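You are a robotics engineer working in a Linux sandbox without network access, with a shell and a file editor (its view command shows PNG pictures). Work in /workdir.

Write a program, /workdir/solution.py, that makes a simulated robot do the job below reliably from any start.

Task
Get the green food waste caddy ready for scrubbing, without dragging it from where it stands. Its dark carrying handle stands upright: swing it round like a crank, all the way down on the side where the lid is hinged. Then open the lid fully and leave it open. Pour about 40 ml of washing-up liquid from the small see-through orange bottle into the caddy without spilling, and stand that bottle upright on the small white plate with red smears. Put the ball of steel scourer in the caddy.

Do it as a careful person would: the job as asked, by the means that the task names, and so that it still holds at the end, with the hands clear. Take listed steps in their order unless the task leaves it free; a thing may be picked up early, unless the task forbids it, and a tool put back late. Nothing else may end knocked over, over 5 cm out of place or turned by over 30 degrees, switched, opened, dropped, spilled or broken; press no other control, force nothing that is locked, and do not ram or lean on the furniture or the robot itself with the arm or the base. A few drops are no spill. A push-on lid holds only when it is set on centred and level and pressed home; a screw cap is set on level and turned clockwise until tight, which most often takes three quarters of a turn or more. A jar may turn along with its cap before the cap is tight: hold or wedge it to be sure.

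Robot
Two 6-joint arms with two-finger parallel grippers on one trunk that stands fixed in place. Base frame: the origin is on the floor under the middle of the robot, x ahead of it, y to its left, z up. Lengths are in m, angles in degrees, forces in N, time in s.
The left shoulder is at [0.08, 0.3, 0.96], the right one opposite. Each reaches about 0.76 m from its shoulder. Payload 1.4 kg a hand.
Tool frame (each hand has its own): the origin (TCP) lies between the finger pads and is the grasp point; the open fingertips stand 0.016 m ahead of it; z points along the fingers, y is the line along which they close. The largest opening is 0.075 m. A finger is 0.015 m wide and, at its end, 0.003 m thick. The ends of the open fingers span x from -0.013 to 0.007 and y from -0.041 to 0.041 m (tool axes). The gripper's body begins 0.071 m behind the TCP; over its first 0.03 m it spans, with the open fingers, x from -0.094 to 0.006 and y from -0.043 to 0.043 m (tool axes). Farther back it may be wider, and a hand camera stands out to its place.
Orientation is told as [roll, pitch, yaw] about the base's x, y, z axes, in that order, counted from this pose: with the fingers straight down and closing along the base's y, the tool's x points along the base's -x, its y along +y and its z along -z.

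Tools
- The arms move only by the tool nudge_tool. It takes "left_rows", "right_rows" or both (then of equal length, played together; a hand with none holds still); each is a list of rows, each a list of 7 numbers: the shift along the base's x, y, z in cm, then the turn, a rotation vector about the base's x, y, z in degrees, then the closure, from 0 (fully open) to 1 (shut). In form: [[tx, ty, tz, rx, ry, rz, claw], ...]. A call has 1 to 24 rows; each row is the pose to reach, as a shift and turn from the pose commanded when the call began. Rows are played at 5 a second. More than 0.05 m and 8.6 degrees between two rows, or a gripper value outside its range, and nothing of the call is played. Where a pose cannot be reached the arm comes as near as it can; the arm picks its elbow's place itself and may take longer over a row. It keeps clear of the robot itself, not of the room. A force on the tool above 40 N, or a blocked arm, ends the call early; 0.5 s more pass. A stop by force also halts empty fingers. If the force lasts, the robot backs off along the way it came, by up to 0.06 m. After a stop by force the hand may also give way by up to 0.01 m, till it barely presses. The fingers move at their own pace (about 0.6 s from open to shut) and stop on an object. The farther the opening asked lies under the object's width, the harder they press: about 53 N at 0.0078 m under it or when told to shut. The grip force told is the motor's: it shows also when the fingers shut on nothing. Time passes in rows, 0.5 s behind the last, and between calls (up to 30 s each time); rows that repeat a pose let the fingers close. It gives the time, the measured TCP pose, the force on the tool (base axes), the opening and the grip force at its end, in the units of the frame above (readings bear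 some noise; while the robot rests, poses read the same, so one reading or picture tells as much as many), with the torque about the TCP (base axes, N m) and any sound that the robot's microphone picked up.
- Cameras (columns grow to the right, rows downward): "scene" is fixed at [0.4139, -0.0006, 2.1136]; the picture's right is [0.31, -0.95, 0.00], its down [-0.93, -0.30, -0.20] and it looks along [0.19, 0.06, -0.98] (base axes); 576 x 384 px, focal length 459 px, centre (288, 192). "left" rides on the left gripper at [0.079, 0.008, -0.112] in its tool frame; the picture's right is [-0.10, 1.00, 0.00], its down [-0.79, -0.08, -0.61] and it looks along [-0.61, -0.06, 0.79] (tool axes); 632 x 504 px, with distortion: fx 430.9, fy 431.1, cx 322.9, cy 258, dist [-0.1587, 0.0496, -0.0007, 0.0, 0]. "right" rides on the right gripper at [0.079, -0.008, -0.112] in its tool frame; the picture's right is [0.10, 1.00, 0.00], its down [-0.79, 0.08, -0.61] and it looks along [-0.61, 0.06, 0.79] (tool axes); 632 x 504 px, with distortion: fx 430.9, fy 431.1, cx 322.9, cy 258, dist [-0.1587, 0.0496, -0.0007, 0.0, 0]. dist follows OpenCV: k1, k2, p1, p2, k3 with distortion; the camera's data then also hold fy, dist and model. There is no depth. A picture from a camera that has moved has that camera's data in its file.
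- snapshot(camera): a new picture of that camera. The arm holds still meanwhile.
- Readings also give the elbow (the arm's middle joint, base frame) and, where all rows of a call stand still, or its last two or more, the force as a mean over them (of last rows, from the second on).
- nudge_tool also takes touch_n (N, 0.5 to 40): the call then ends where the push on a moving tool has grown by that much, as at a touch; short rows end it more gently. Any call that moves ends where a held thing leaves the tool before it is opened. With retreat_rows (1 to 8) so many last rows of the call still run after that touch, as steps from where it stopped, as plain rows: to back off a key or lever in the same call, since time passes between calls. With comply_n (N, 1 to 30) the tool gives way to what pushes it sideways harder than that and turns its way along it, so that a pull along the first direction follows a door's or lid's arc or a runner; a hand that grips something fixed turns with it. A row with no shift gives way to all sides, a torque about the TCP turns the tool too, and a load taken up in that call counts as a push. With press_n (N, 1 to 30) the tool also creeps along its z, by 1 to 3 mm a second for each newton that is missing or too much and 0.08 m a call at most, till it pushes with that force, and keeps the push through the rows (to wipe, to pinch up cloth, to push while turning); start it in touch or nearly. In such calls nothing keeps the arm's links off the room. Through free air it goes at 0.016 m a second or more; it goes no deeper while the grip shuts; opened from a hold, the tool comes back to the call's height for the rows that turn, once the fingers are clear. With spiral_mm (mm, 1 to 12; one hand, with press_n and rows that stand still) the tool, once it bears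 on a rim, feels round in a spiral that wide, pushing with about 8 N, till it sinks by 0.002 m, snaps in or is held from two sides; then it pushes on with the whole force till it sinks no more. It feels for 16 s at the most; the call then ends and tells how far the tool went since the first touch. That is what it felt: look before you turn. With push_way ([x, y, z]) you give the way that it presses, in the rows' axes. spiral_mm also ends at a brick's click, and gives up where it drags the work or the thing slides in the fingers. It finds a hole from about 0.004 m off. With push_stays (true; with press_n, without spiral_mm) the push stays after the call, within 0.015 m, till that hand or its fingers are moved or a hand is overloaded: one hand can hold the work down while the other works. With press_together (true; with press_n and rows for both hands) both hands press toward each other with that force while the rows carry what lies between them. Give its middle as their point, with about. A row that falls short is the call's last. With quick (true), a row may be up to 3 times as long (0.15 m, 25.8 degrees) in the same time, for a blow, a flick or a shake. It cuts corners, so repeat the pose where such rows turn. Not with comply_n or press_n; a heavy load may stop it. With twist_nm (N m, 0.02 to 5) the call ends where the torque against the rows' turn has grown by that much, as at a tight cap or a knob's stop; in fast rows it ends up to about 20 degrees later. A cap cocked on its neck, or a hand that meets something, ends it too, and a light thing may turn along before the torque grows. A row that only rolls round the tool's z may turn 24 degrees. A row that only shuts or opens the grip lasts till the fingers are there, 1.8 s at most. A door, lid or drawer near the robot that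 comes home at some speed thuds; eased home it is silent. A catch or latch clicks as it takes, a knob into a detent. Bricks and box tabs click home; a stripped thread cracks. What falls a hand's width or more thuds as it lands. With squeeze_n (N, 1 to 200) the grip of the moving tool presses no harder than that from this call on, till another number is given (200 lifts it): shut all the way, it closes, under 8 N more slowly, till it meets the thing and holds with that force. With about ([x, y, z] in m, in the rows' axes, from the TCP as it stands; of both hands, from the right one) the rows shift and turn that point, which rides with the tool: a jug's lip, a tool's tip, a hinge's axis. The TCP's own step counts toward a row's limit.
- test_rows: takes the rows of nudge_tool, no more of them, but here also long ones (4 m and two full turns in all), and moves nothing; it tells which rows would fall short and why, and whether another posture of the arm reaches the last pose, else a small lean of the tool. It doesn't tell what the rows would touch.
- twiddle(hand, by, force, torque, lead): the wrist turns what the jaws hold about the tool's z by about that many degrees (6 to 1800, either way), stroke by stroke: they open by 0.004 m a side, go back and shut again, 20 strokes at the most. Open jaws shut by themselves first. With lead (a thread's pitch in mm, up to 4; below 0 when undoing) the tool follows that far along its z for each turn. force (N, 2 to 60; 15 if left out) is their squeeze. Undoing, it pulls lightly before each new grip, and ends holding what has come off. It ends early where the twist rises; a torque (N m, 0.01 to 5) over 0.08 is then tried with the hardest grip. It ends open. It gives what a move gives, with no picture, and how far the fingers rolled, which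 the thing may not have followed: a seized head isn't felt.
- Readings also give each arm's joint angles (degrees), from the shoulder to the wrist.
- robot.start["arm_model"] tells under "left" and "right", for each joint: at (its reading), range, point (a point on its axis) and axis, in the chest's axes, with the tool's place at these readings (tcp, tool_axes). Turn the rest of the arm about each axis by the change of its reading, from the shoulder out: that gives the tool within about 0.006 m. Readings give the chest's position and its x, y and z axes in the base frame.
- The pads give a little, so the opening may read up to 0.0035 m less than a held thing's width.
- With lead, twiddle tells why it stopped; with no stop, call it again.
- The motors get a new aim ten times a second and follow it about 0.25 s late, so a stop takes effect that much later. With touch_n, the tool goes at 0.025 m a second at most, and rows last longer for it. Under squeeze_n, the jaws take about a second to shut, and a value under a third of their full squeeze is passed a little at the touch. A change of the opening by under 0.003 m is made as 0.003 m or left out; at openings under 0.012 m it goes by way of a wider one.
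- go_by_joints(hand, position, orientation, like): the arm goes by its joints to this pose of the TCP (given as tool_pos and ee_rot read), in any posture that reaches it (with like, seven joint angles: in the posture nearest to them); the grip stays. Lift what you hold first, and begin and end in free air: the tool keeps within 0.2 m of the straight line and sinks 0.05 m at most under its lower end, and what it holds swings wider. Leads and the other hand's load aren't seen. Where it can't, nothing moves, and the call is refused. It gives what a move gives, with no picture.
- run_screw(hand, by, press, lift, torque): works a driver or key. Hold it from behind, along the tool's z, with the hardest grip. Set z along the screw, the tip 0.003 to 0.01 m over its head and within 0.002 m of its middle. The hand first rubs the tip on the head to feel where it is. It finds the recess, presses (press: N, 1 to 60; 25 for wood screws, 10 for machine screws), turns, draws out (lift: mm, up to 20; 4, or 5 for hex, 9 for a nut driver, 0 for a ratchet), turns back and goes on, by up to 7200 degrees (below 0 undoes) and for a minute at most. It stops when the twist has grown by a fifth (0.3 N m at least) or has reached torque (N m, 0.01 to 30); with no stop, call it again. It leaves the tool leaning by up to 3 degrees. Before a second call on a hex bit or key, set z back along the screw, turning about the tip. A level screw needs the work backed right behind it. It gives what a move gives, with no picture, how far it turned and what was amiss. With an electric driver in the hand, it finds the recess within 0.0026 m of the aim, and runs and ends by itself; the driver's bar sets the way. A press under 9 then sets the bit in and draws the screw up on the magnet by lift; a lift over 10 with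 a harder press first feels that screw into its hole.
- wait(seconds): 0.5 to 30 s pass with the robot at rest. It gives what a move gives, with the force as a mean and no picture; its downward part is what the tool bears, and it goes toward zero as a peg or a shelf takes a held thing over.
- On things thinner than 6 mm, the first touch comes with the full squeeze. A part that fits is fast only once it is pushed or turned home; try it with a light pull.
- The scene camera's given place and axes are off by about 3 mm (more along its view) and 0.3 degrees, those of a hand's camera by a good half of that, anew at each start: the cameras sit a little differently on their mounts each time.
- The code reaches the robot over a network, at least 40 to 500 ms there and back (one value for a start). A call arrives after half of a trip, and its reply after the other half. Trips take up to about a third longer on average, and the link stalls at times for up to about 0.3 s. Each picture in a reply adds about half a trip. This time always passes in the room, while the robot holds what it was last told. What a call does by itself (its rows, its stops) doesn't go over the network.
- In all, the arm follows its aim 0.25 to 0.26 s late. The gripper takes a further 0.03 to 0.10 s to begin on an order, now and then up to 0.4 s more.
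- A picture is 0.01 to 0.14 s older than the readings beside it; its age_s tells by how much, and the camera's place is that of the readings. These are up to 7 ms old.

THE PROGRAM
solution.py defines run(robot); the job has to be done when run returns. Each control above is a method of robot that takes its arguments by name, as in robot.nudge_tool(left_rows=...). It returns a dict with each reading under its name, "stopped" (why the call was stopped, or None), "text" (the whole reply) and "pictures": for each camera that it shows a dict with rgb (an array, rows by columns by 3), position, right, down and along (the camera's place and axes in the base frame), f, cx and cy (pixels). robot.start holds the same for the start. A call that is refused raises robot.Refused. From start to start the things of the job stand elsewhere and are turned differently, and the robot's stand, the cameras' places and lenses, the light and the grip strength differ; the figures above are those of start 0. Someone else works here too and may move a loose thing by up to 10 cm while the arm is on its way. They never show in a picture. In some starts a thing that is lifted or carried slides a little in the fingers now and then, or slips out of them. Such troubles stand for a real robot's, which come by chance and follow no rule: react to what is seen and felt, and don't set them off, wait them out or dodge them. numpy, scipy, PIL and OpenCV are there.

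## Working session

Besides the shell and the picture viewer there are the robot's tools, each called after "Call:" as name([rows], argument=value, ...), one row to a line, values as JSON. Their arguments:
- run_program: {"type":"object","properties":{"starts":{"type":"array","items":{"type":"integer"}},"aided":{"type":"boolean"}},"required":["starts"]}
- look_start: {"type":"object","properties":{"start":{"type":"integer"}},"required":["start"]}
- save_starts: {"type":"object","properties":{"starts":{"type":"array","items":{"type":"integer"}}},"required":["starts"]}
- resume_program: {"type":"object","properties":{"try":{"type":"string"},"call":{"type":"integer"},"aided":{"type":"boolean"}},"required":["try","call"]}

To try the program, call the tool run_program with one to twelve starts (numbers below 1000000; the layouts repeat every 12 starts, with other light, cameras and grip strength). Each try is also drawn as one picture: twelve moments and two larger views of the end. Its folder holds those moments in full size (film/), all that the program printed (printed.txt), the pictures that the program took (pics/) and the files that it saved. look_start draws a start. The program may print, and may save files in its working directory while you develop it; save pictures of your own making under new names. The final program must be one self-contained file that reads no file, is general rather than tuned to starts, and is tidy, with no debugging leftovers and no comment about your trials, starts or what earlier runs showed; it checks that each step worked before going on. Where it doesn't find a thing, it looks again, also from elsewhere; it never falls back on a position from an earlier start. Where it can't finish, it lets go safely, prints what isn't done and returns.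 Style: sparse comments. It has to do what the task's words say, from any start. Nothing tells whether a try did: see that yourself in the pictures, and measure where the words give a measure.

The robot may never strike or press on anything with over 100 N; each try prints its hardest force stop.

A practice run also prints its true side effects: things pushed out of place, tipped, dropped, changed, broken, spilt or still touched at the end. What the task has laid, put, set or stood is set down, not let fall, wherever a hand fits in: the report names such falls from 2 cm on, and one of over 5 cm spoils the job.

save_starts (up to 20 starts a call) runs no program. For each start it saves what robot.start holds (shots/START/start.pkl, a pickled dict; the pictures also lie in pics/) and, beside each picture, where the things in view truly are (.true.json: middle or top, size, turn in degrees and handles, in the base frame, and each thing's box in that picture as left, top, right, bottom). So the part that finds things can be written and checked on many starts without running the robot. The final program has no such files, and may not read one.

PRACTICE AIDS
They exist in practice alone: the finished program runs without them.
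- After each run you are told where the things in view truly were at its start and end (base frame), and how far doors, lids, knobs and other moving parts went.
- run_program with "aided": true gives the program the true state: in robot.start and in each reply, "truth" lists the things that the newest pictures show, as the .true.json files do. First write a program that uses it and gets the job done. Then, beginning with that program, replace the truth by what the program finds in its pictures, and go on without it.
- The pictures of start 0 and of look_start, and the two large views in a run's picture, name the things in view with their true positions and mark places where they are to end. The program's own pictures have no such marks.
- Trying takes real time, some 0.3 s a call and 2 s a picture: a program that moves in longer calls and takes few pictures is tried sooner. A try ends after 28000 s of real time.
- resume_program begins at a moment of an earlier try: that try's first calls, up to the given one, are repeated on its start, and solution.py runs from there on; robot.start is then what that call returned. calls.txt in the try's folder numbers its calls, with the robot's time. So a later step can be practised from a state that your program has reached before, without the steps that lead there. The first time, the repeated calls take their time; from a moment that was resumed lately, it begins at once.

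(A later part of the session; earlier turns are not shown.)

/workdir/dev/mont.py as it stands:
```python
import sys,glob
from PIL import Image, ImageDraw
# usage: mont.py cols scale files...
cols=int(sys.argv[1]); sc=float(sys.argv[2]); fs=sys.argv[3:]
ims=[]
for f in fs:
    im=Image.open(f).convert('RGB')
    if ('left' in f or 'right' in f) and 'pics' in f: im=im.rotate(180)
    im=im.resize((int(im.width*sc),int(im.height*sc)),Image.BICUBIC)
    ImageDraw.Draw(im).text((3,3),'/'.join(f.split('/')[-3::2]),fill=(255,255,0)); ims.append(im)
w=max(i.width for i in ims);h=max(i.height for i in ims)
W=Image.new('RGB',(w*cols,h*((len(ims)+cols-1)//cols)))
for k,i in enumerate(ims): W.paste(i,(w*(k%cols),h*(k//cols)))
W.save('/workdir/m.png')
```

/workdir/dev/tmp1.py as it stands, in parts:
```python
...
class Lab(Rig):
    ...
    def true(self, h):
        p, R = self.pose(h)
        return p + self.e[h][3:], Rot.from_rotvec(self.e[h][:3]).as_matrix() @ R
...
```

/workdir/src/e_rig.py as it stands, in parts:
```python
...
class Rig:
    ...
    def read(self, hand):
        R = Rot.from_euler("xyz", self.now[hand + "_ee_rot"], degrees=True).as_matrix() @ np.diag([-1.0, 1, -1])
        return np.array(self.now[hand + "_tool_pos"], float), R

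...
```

```bash
cd /workdir; ls runs; ls runs/014_start36 runs/014_start36/pics; cat runs/014_start36/pics/*003*.json | head -60; python3 -c "
import json,glob
f=sorted(glob.glob('shots/0/pics/*scene.true.json'))[0]
print(open(f).read()[:5000])"
```

```text
003_start0
004_start11
005_start11
006_start11
007_start11
008_start11
009_start11
010_start11
011_start11
012_start11
013_start11
014_start36
014_start37
014_start38
014_start39
014_start40
014_start41
014_start42
014_start43
014_start44
014_start45
014_start46
014_start47
runs/014_start36:
calls.txt
film
film.png
pics
printed.txt
solution.py

runs/014_start36/pics:
000_left.json
000_left.png
000_right.json
000_right.png
000_scene.json
000_scene.png
002_scene.json
002_scene.png
003_left.json
003_left.png
005_left.json
005_left.png
008_right.json
008_right.png
010_right.json
010_right.png
014_right.json
014_right.png
018_right.json
018_right.png
020_left.json
020_left.png
026_left.json
026_left.png
027_scene.json
027_scene.png
{"position": [0.089, 0.3274, 1.1575], "right": [0.0703, 0.9952, 0.0679], "down": [0.1779, -0.0795, 0.9808], "along": [0.9816, -0.0569, -0.1826], "f": 430.9, "cx": 322.9, "cy": 258.0, "fy": 431.1, "dist": [-0.1587, 0.0496, -0.0007, 0.0, 0], "model": "radial", "age_s": 0.044}{"time_s": 0.0, "things": [{"name": "food waste caddy handle", "centre": [0.691, 0.137, 1.105], "handles": [[0.691, 0.137, 1.132]], "moves": "turns", "axis": [0.78, -0.63, 0.0], "pivot": [0.691, 0.137, 1.03], "now": 0.0, "shut_open": [-94.0, 94.0], "box": [230, 126, 303, 183]}, {"name": "food waste caddy lid", "centre": [0.69, 0.136, 1.065], "handles": [[0.643, 0.078, 1.063]], "moves": "turns", "axis": [-0.78, 0.63, 0.0], "pivot": [0.735, 0.192, 1.059], "now": -0.0, "shut_open": [0.0, 108.0], "box": [229, 120, 308, 194]}, {"name":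 "washing-up liquid bottle", "centre": [0.638, -0.152, 0.969], "size": [0.068, 0.067, 0.139], "yaw": 17.0, "tilt": 0, "foot_top_z": [0.9, 1.039], "box": [355, 207, 388, 237]}, {"name": "food waste caddy", "centre": [0.691, 0.137, 0.979], "size": [0.166, 0.14, 0.158], "yaw": -39.0, "tilt": 0, "foot_top_z": [0.9, 1.058], "box": [250, 169, 303, 197]}, {"name": "side plate", "centre": [0.454, -0.181, 0.91], "size": [0.2, 0.197, 0.02], "yaw": 5.0, "tilt": 0, "foot_top_z": [0.9, 0.92], "box": [321, 256, 400, 337]}, {"name": "steel scourer", "centre": [0.516, 0.335, 0.912], "size": [0.062, 0.05, 0.025], "yaw": 87.0, "tilt": 0, "foot_top_z": [0.9, 0.925], "box": [167, 201, 191, 222]}, {"name": "right pan cupboard door", "centre": [0.402, 0.116, 0.51], "handles": [[0.355, 0.289, 0.745]], "moves": "turns", "axis": [0.0, 0.0, 1.0], "pivot": [0.393, -0.093, 0.508], "now": 0.0, "shut_open": [0.0, 108.0]}, {"name": "crumpled paper towel", "centre": [0.751, -0.267, 0.918], "corners": [[0.825, -0.269, 0.9], [0.715, -0.204, 0.902], [0.691, -0.277, 0.901], [0.801, -0.323, 0.919]], "top_z": 0.963, "own_corners": [[0.705, -0.213, 0.9], [0.807, -0.304, 0.892], [0.825, -0.269, 0.9], [0.715, -0.204, 0.902]], "lies_open": 0.55, "box": [395, 173, 449, 222]}]}
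```

```bash
cd /workdir; python3 dev/mont.py 3 1.1 runs/014_start*/pics/002_scene.png; cp m.png m1.png;  python3 dev/mont.py 4 0.75 $(for s in 36 37 38 39 40 41 42 43 44 45 46 47; do ls runs/014_start$s/pics/*left.png | sed -n 3p; done); cp m.png m2.png
```

```text
(no output)
```

View /workdir/m1.png

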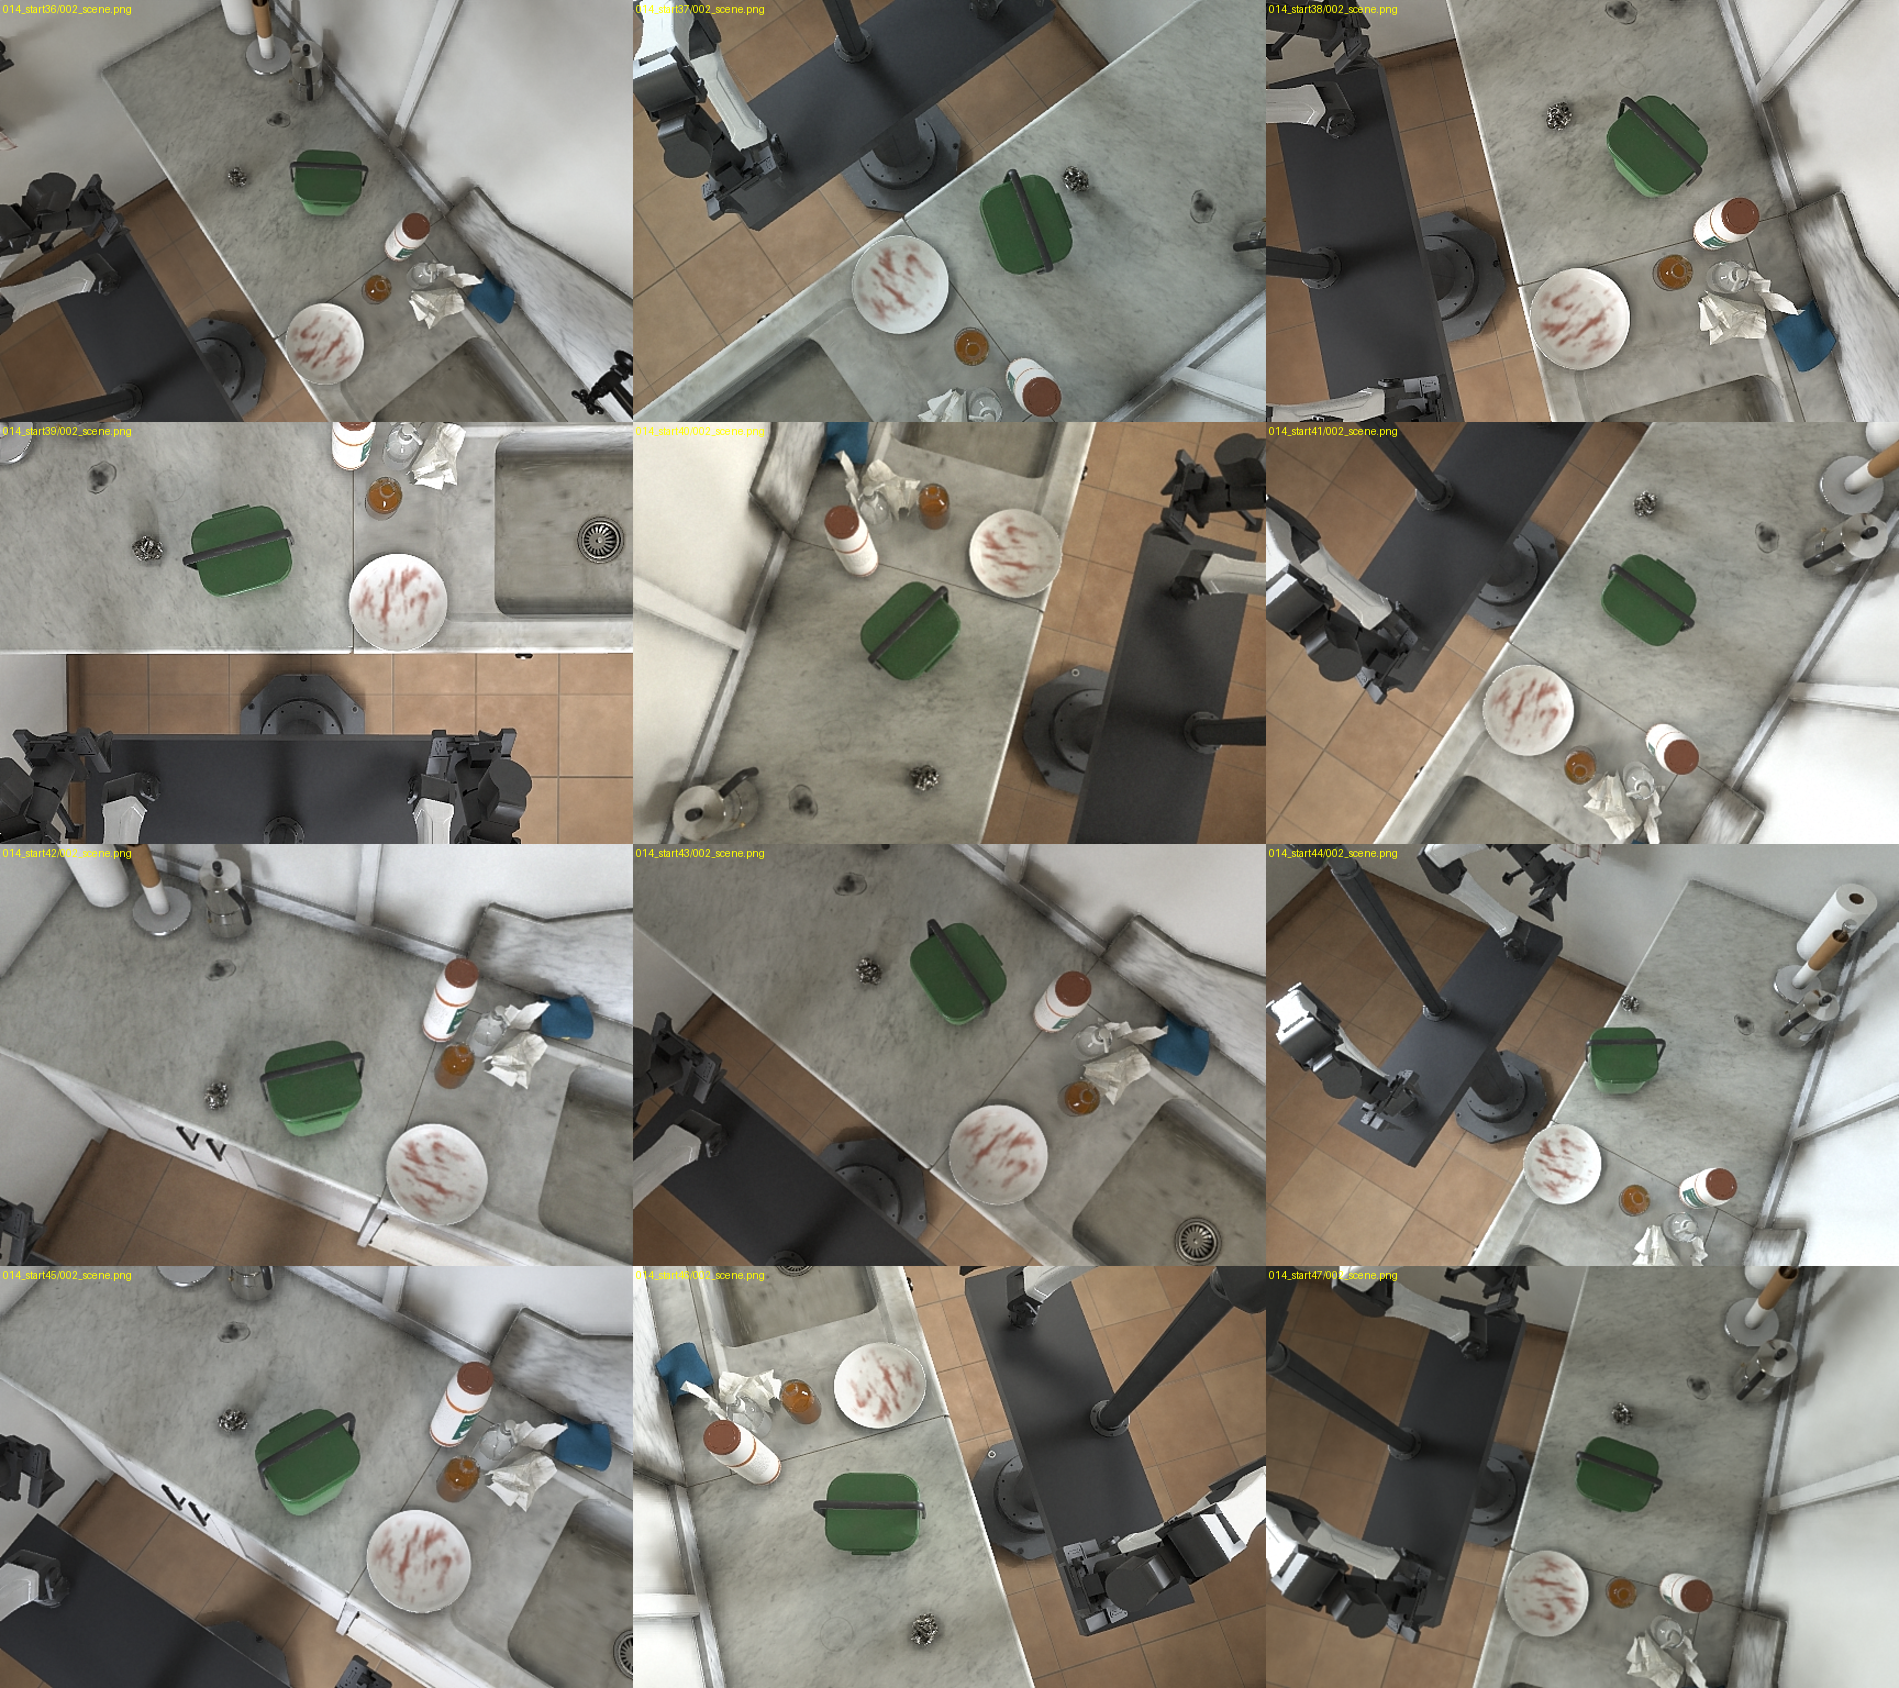

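View /workdir/m2.png

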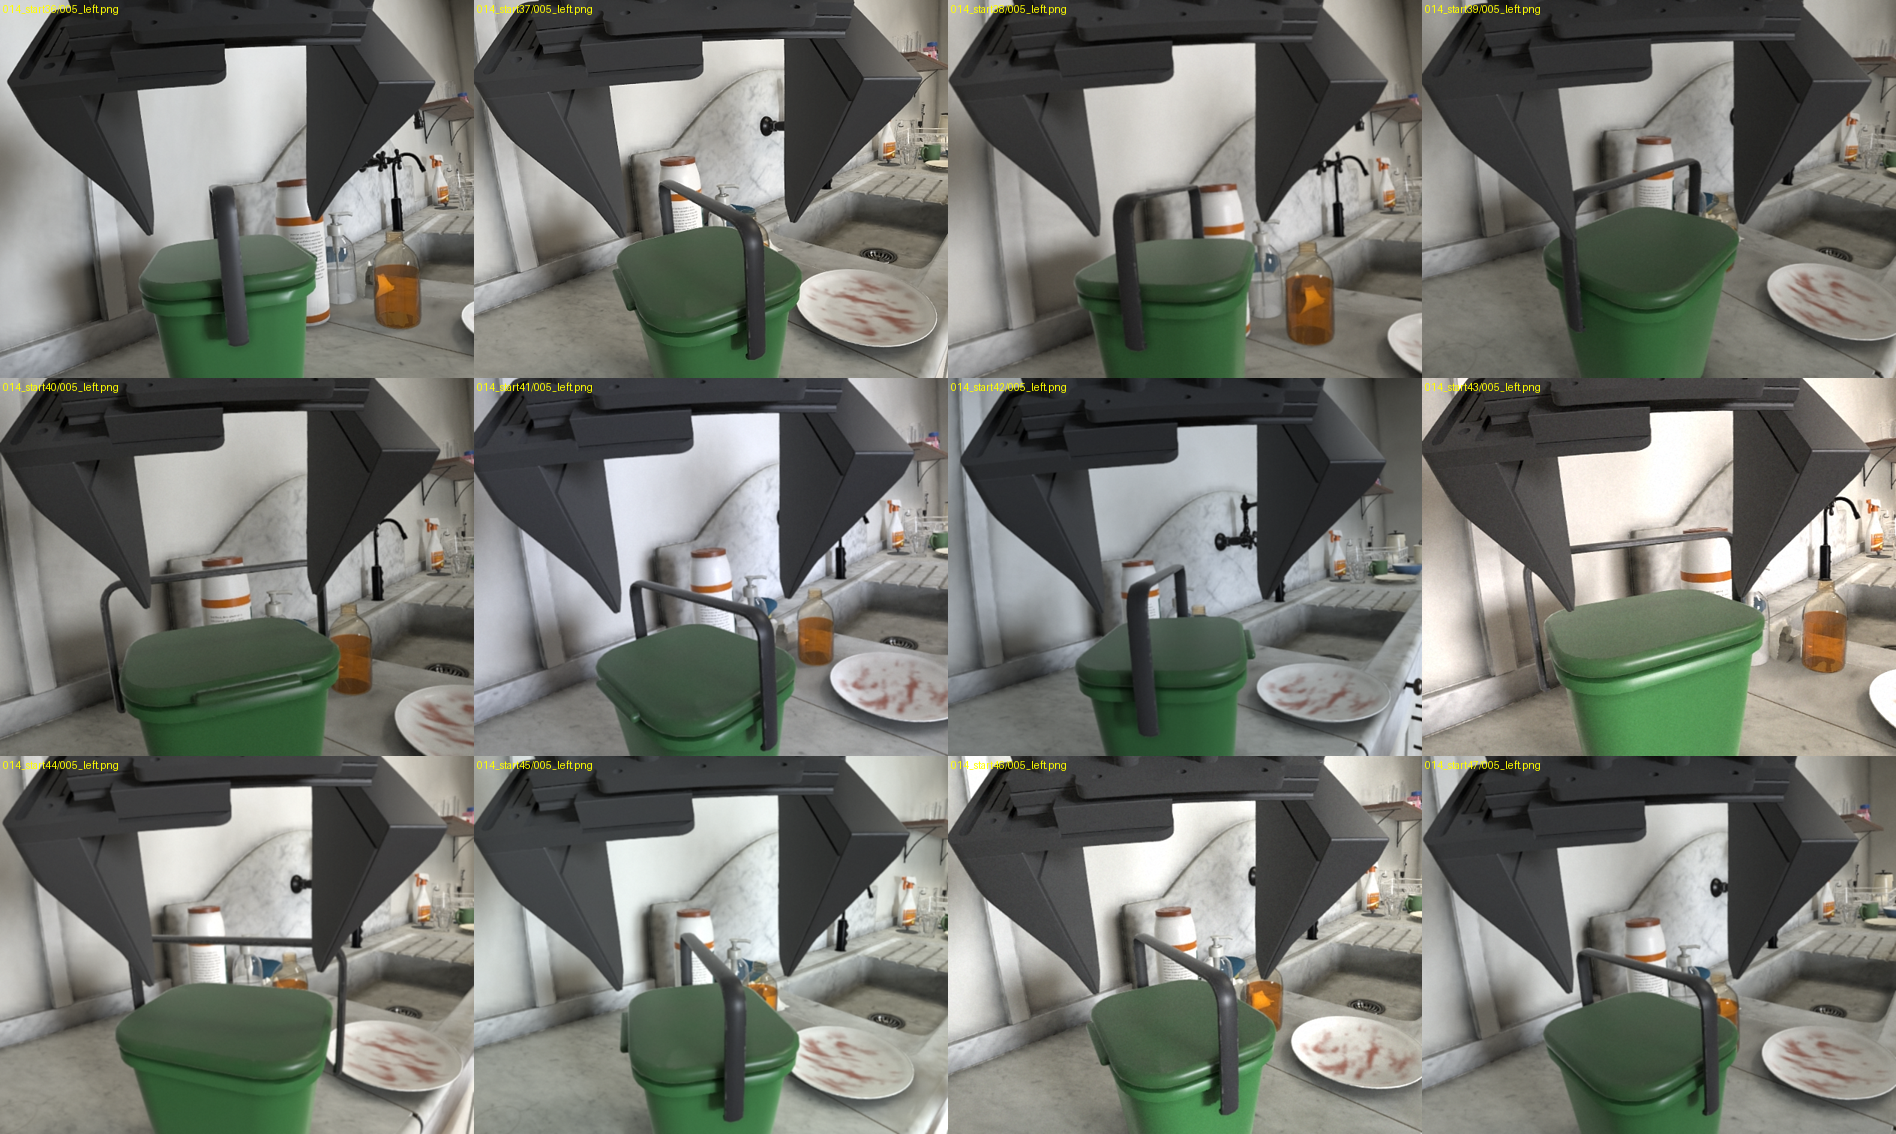

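```bash
cd /workdir; python3 dev/mont.py 4 0.75 $(for s in 36 37 38 39 40 41 42 43 44 45 46 47; do ls runs/014_start$s/pics/*right.png | sed -n 4p; done); cp m.png m1.png;  python3 dev/mont.py 4 0.75 $(for s in 36 37 38 39 40 41 42 43 44 45 46 47; do ls runs/014_start$s/pics/*left.png | sed -n 4p; done); cp m.png m2.png
```

```text
(no output)
```

View /workdir/m1.png

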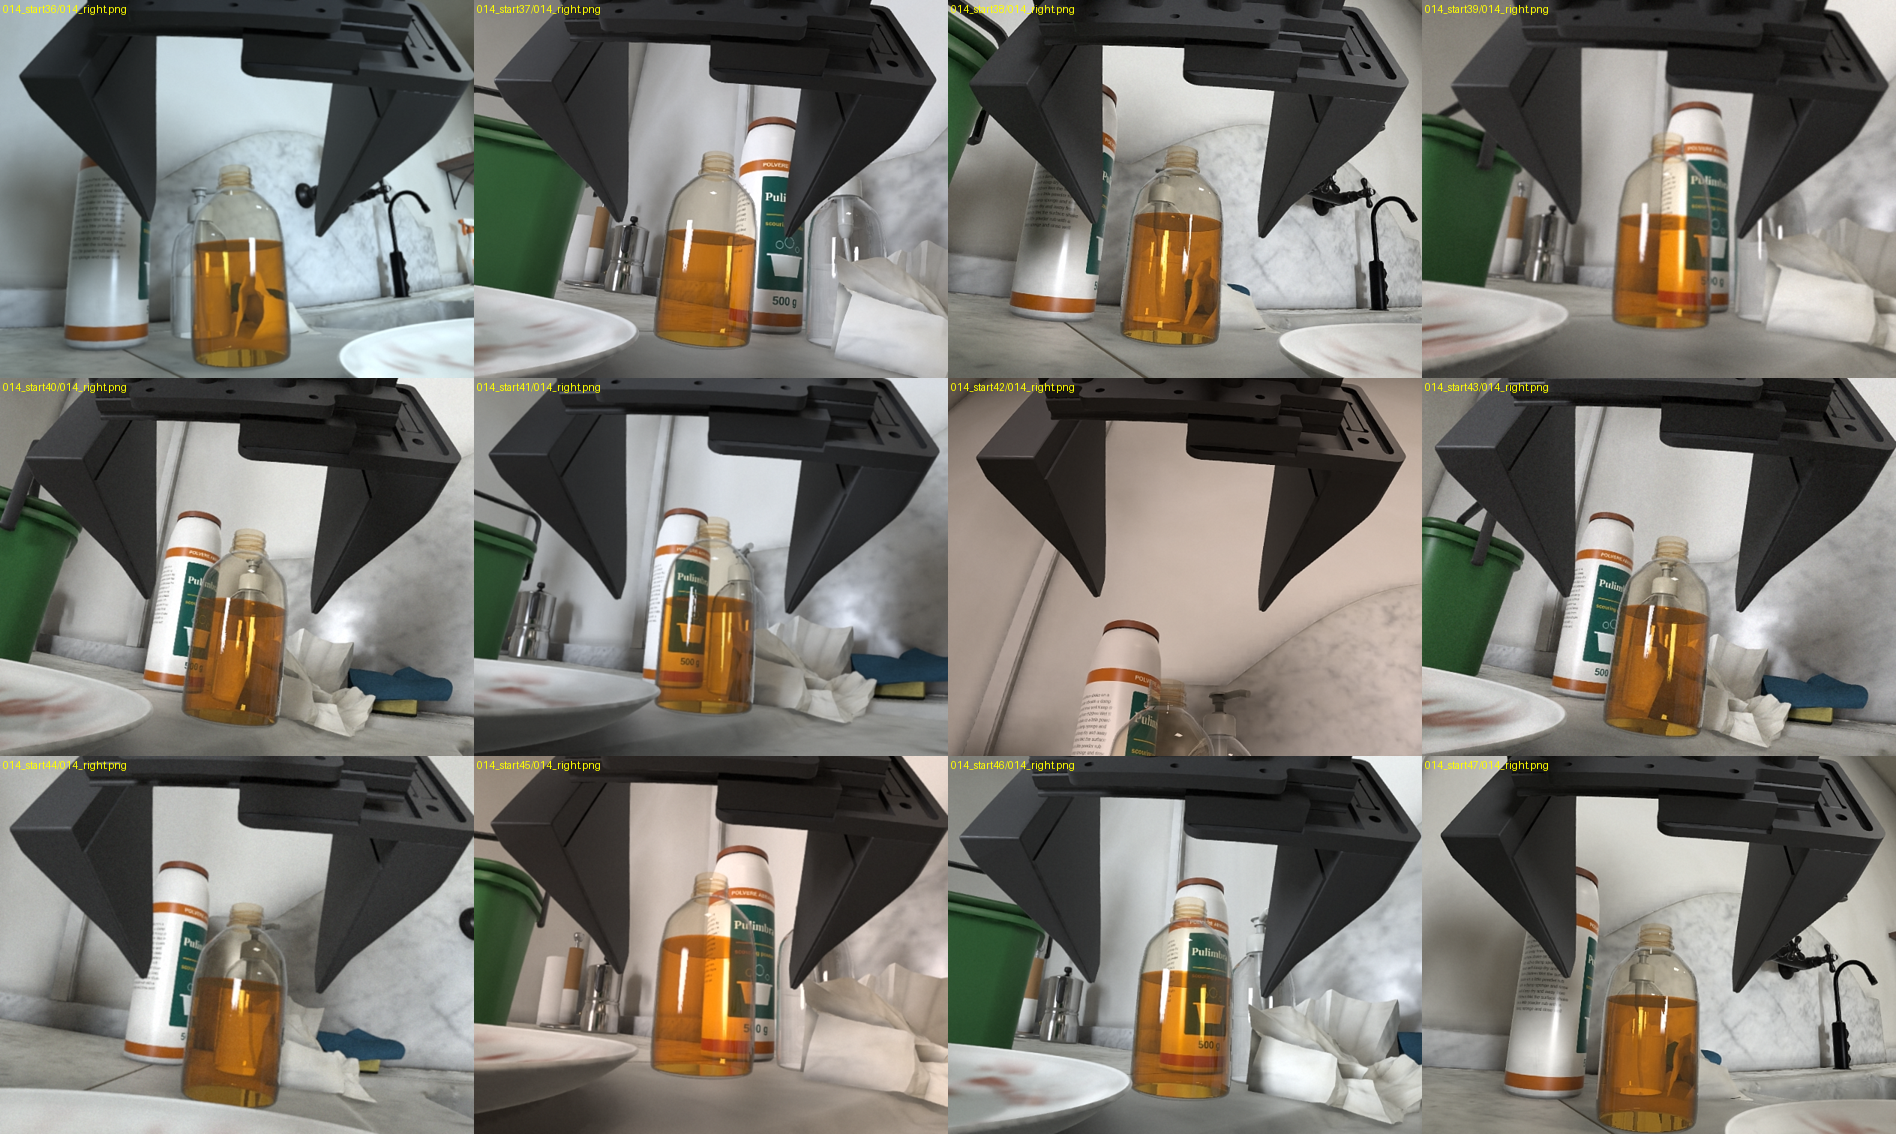

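View /workdir/m2.png

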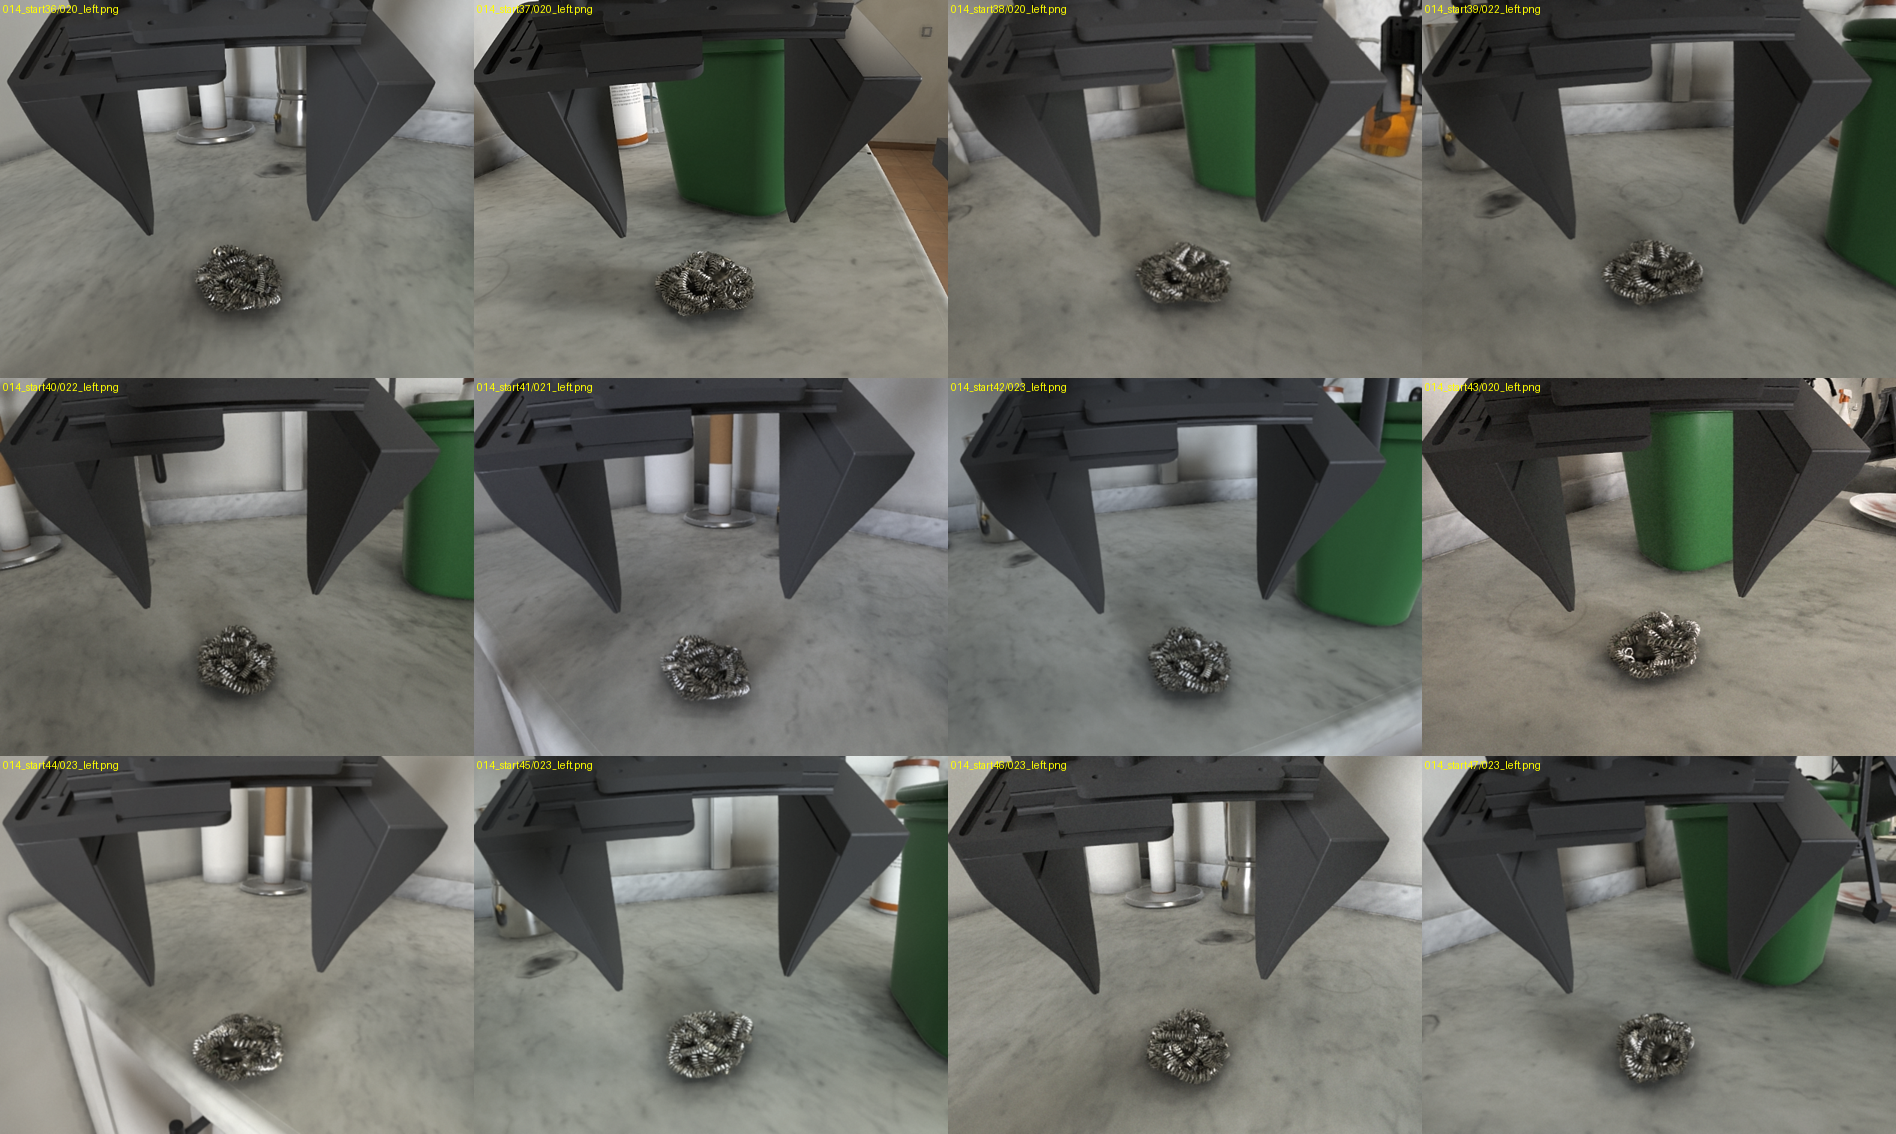

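```bash
cd /workdir; cat > t.py <<'E'
import glob,cv2,numpy as np
from PIL import Image
rows=[]
for s in (36,39,41,45):
    f=sorted(glob.glob(f'runs/014_start{s}/pics/*right.png'))[4]
    im=np.array(Image.open(f).convert('RGB').rotate(180)).astype(np.float32)[120:504,200:430]
    b=cv2.GaussianBlur(im,(0,0),.8); a=(b[...,0]-b[...,2])/(b[...,0]+10)
    rows.append(np.vstack([im,np.repeat(np.clip(a*255+30,0,255)[...,None],3,2)]))
Image.fromarray(cv2.resize(np.hstack(rows),None,fx=1.8,fy=1.8).astype(np.uint8)).save('m.png')
E
python3 t.py
```

```text
(no output)
```

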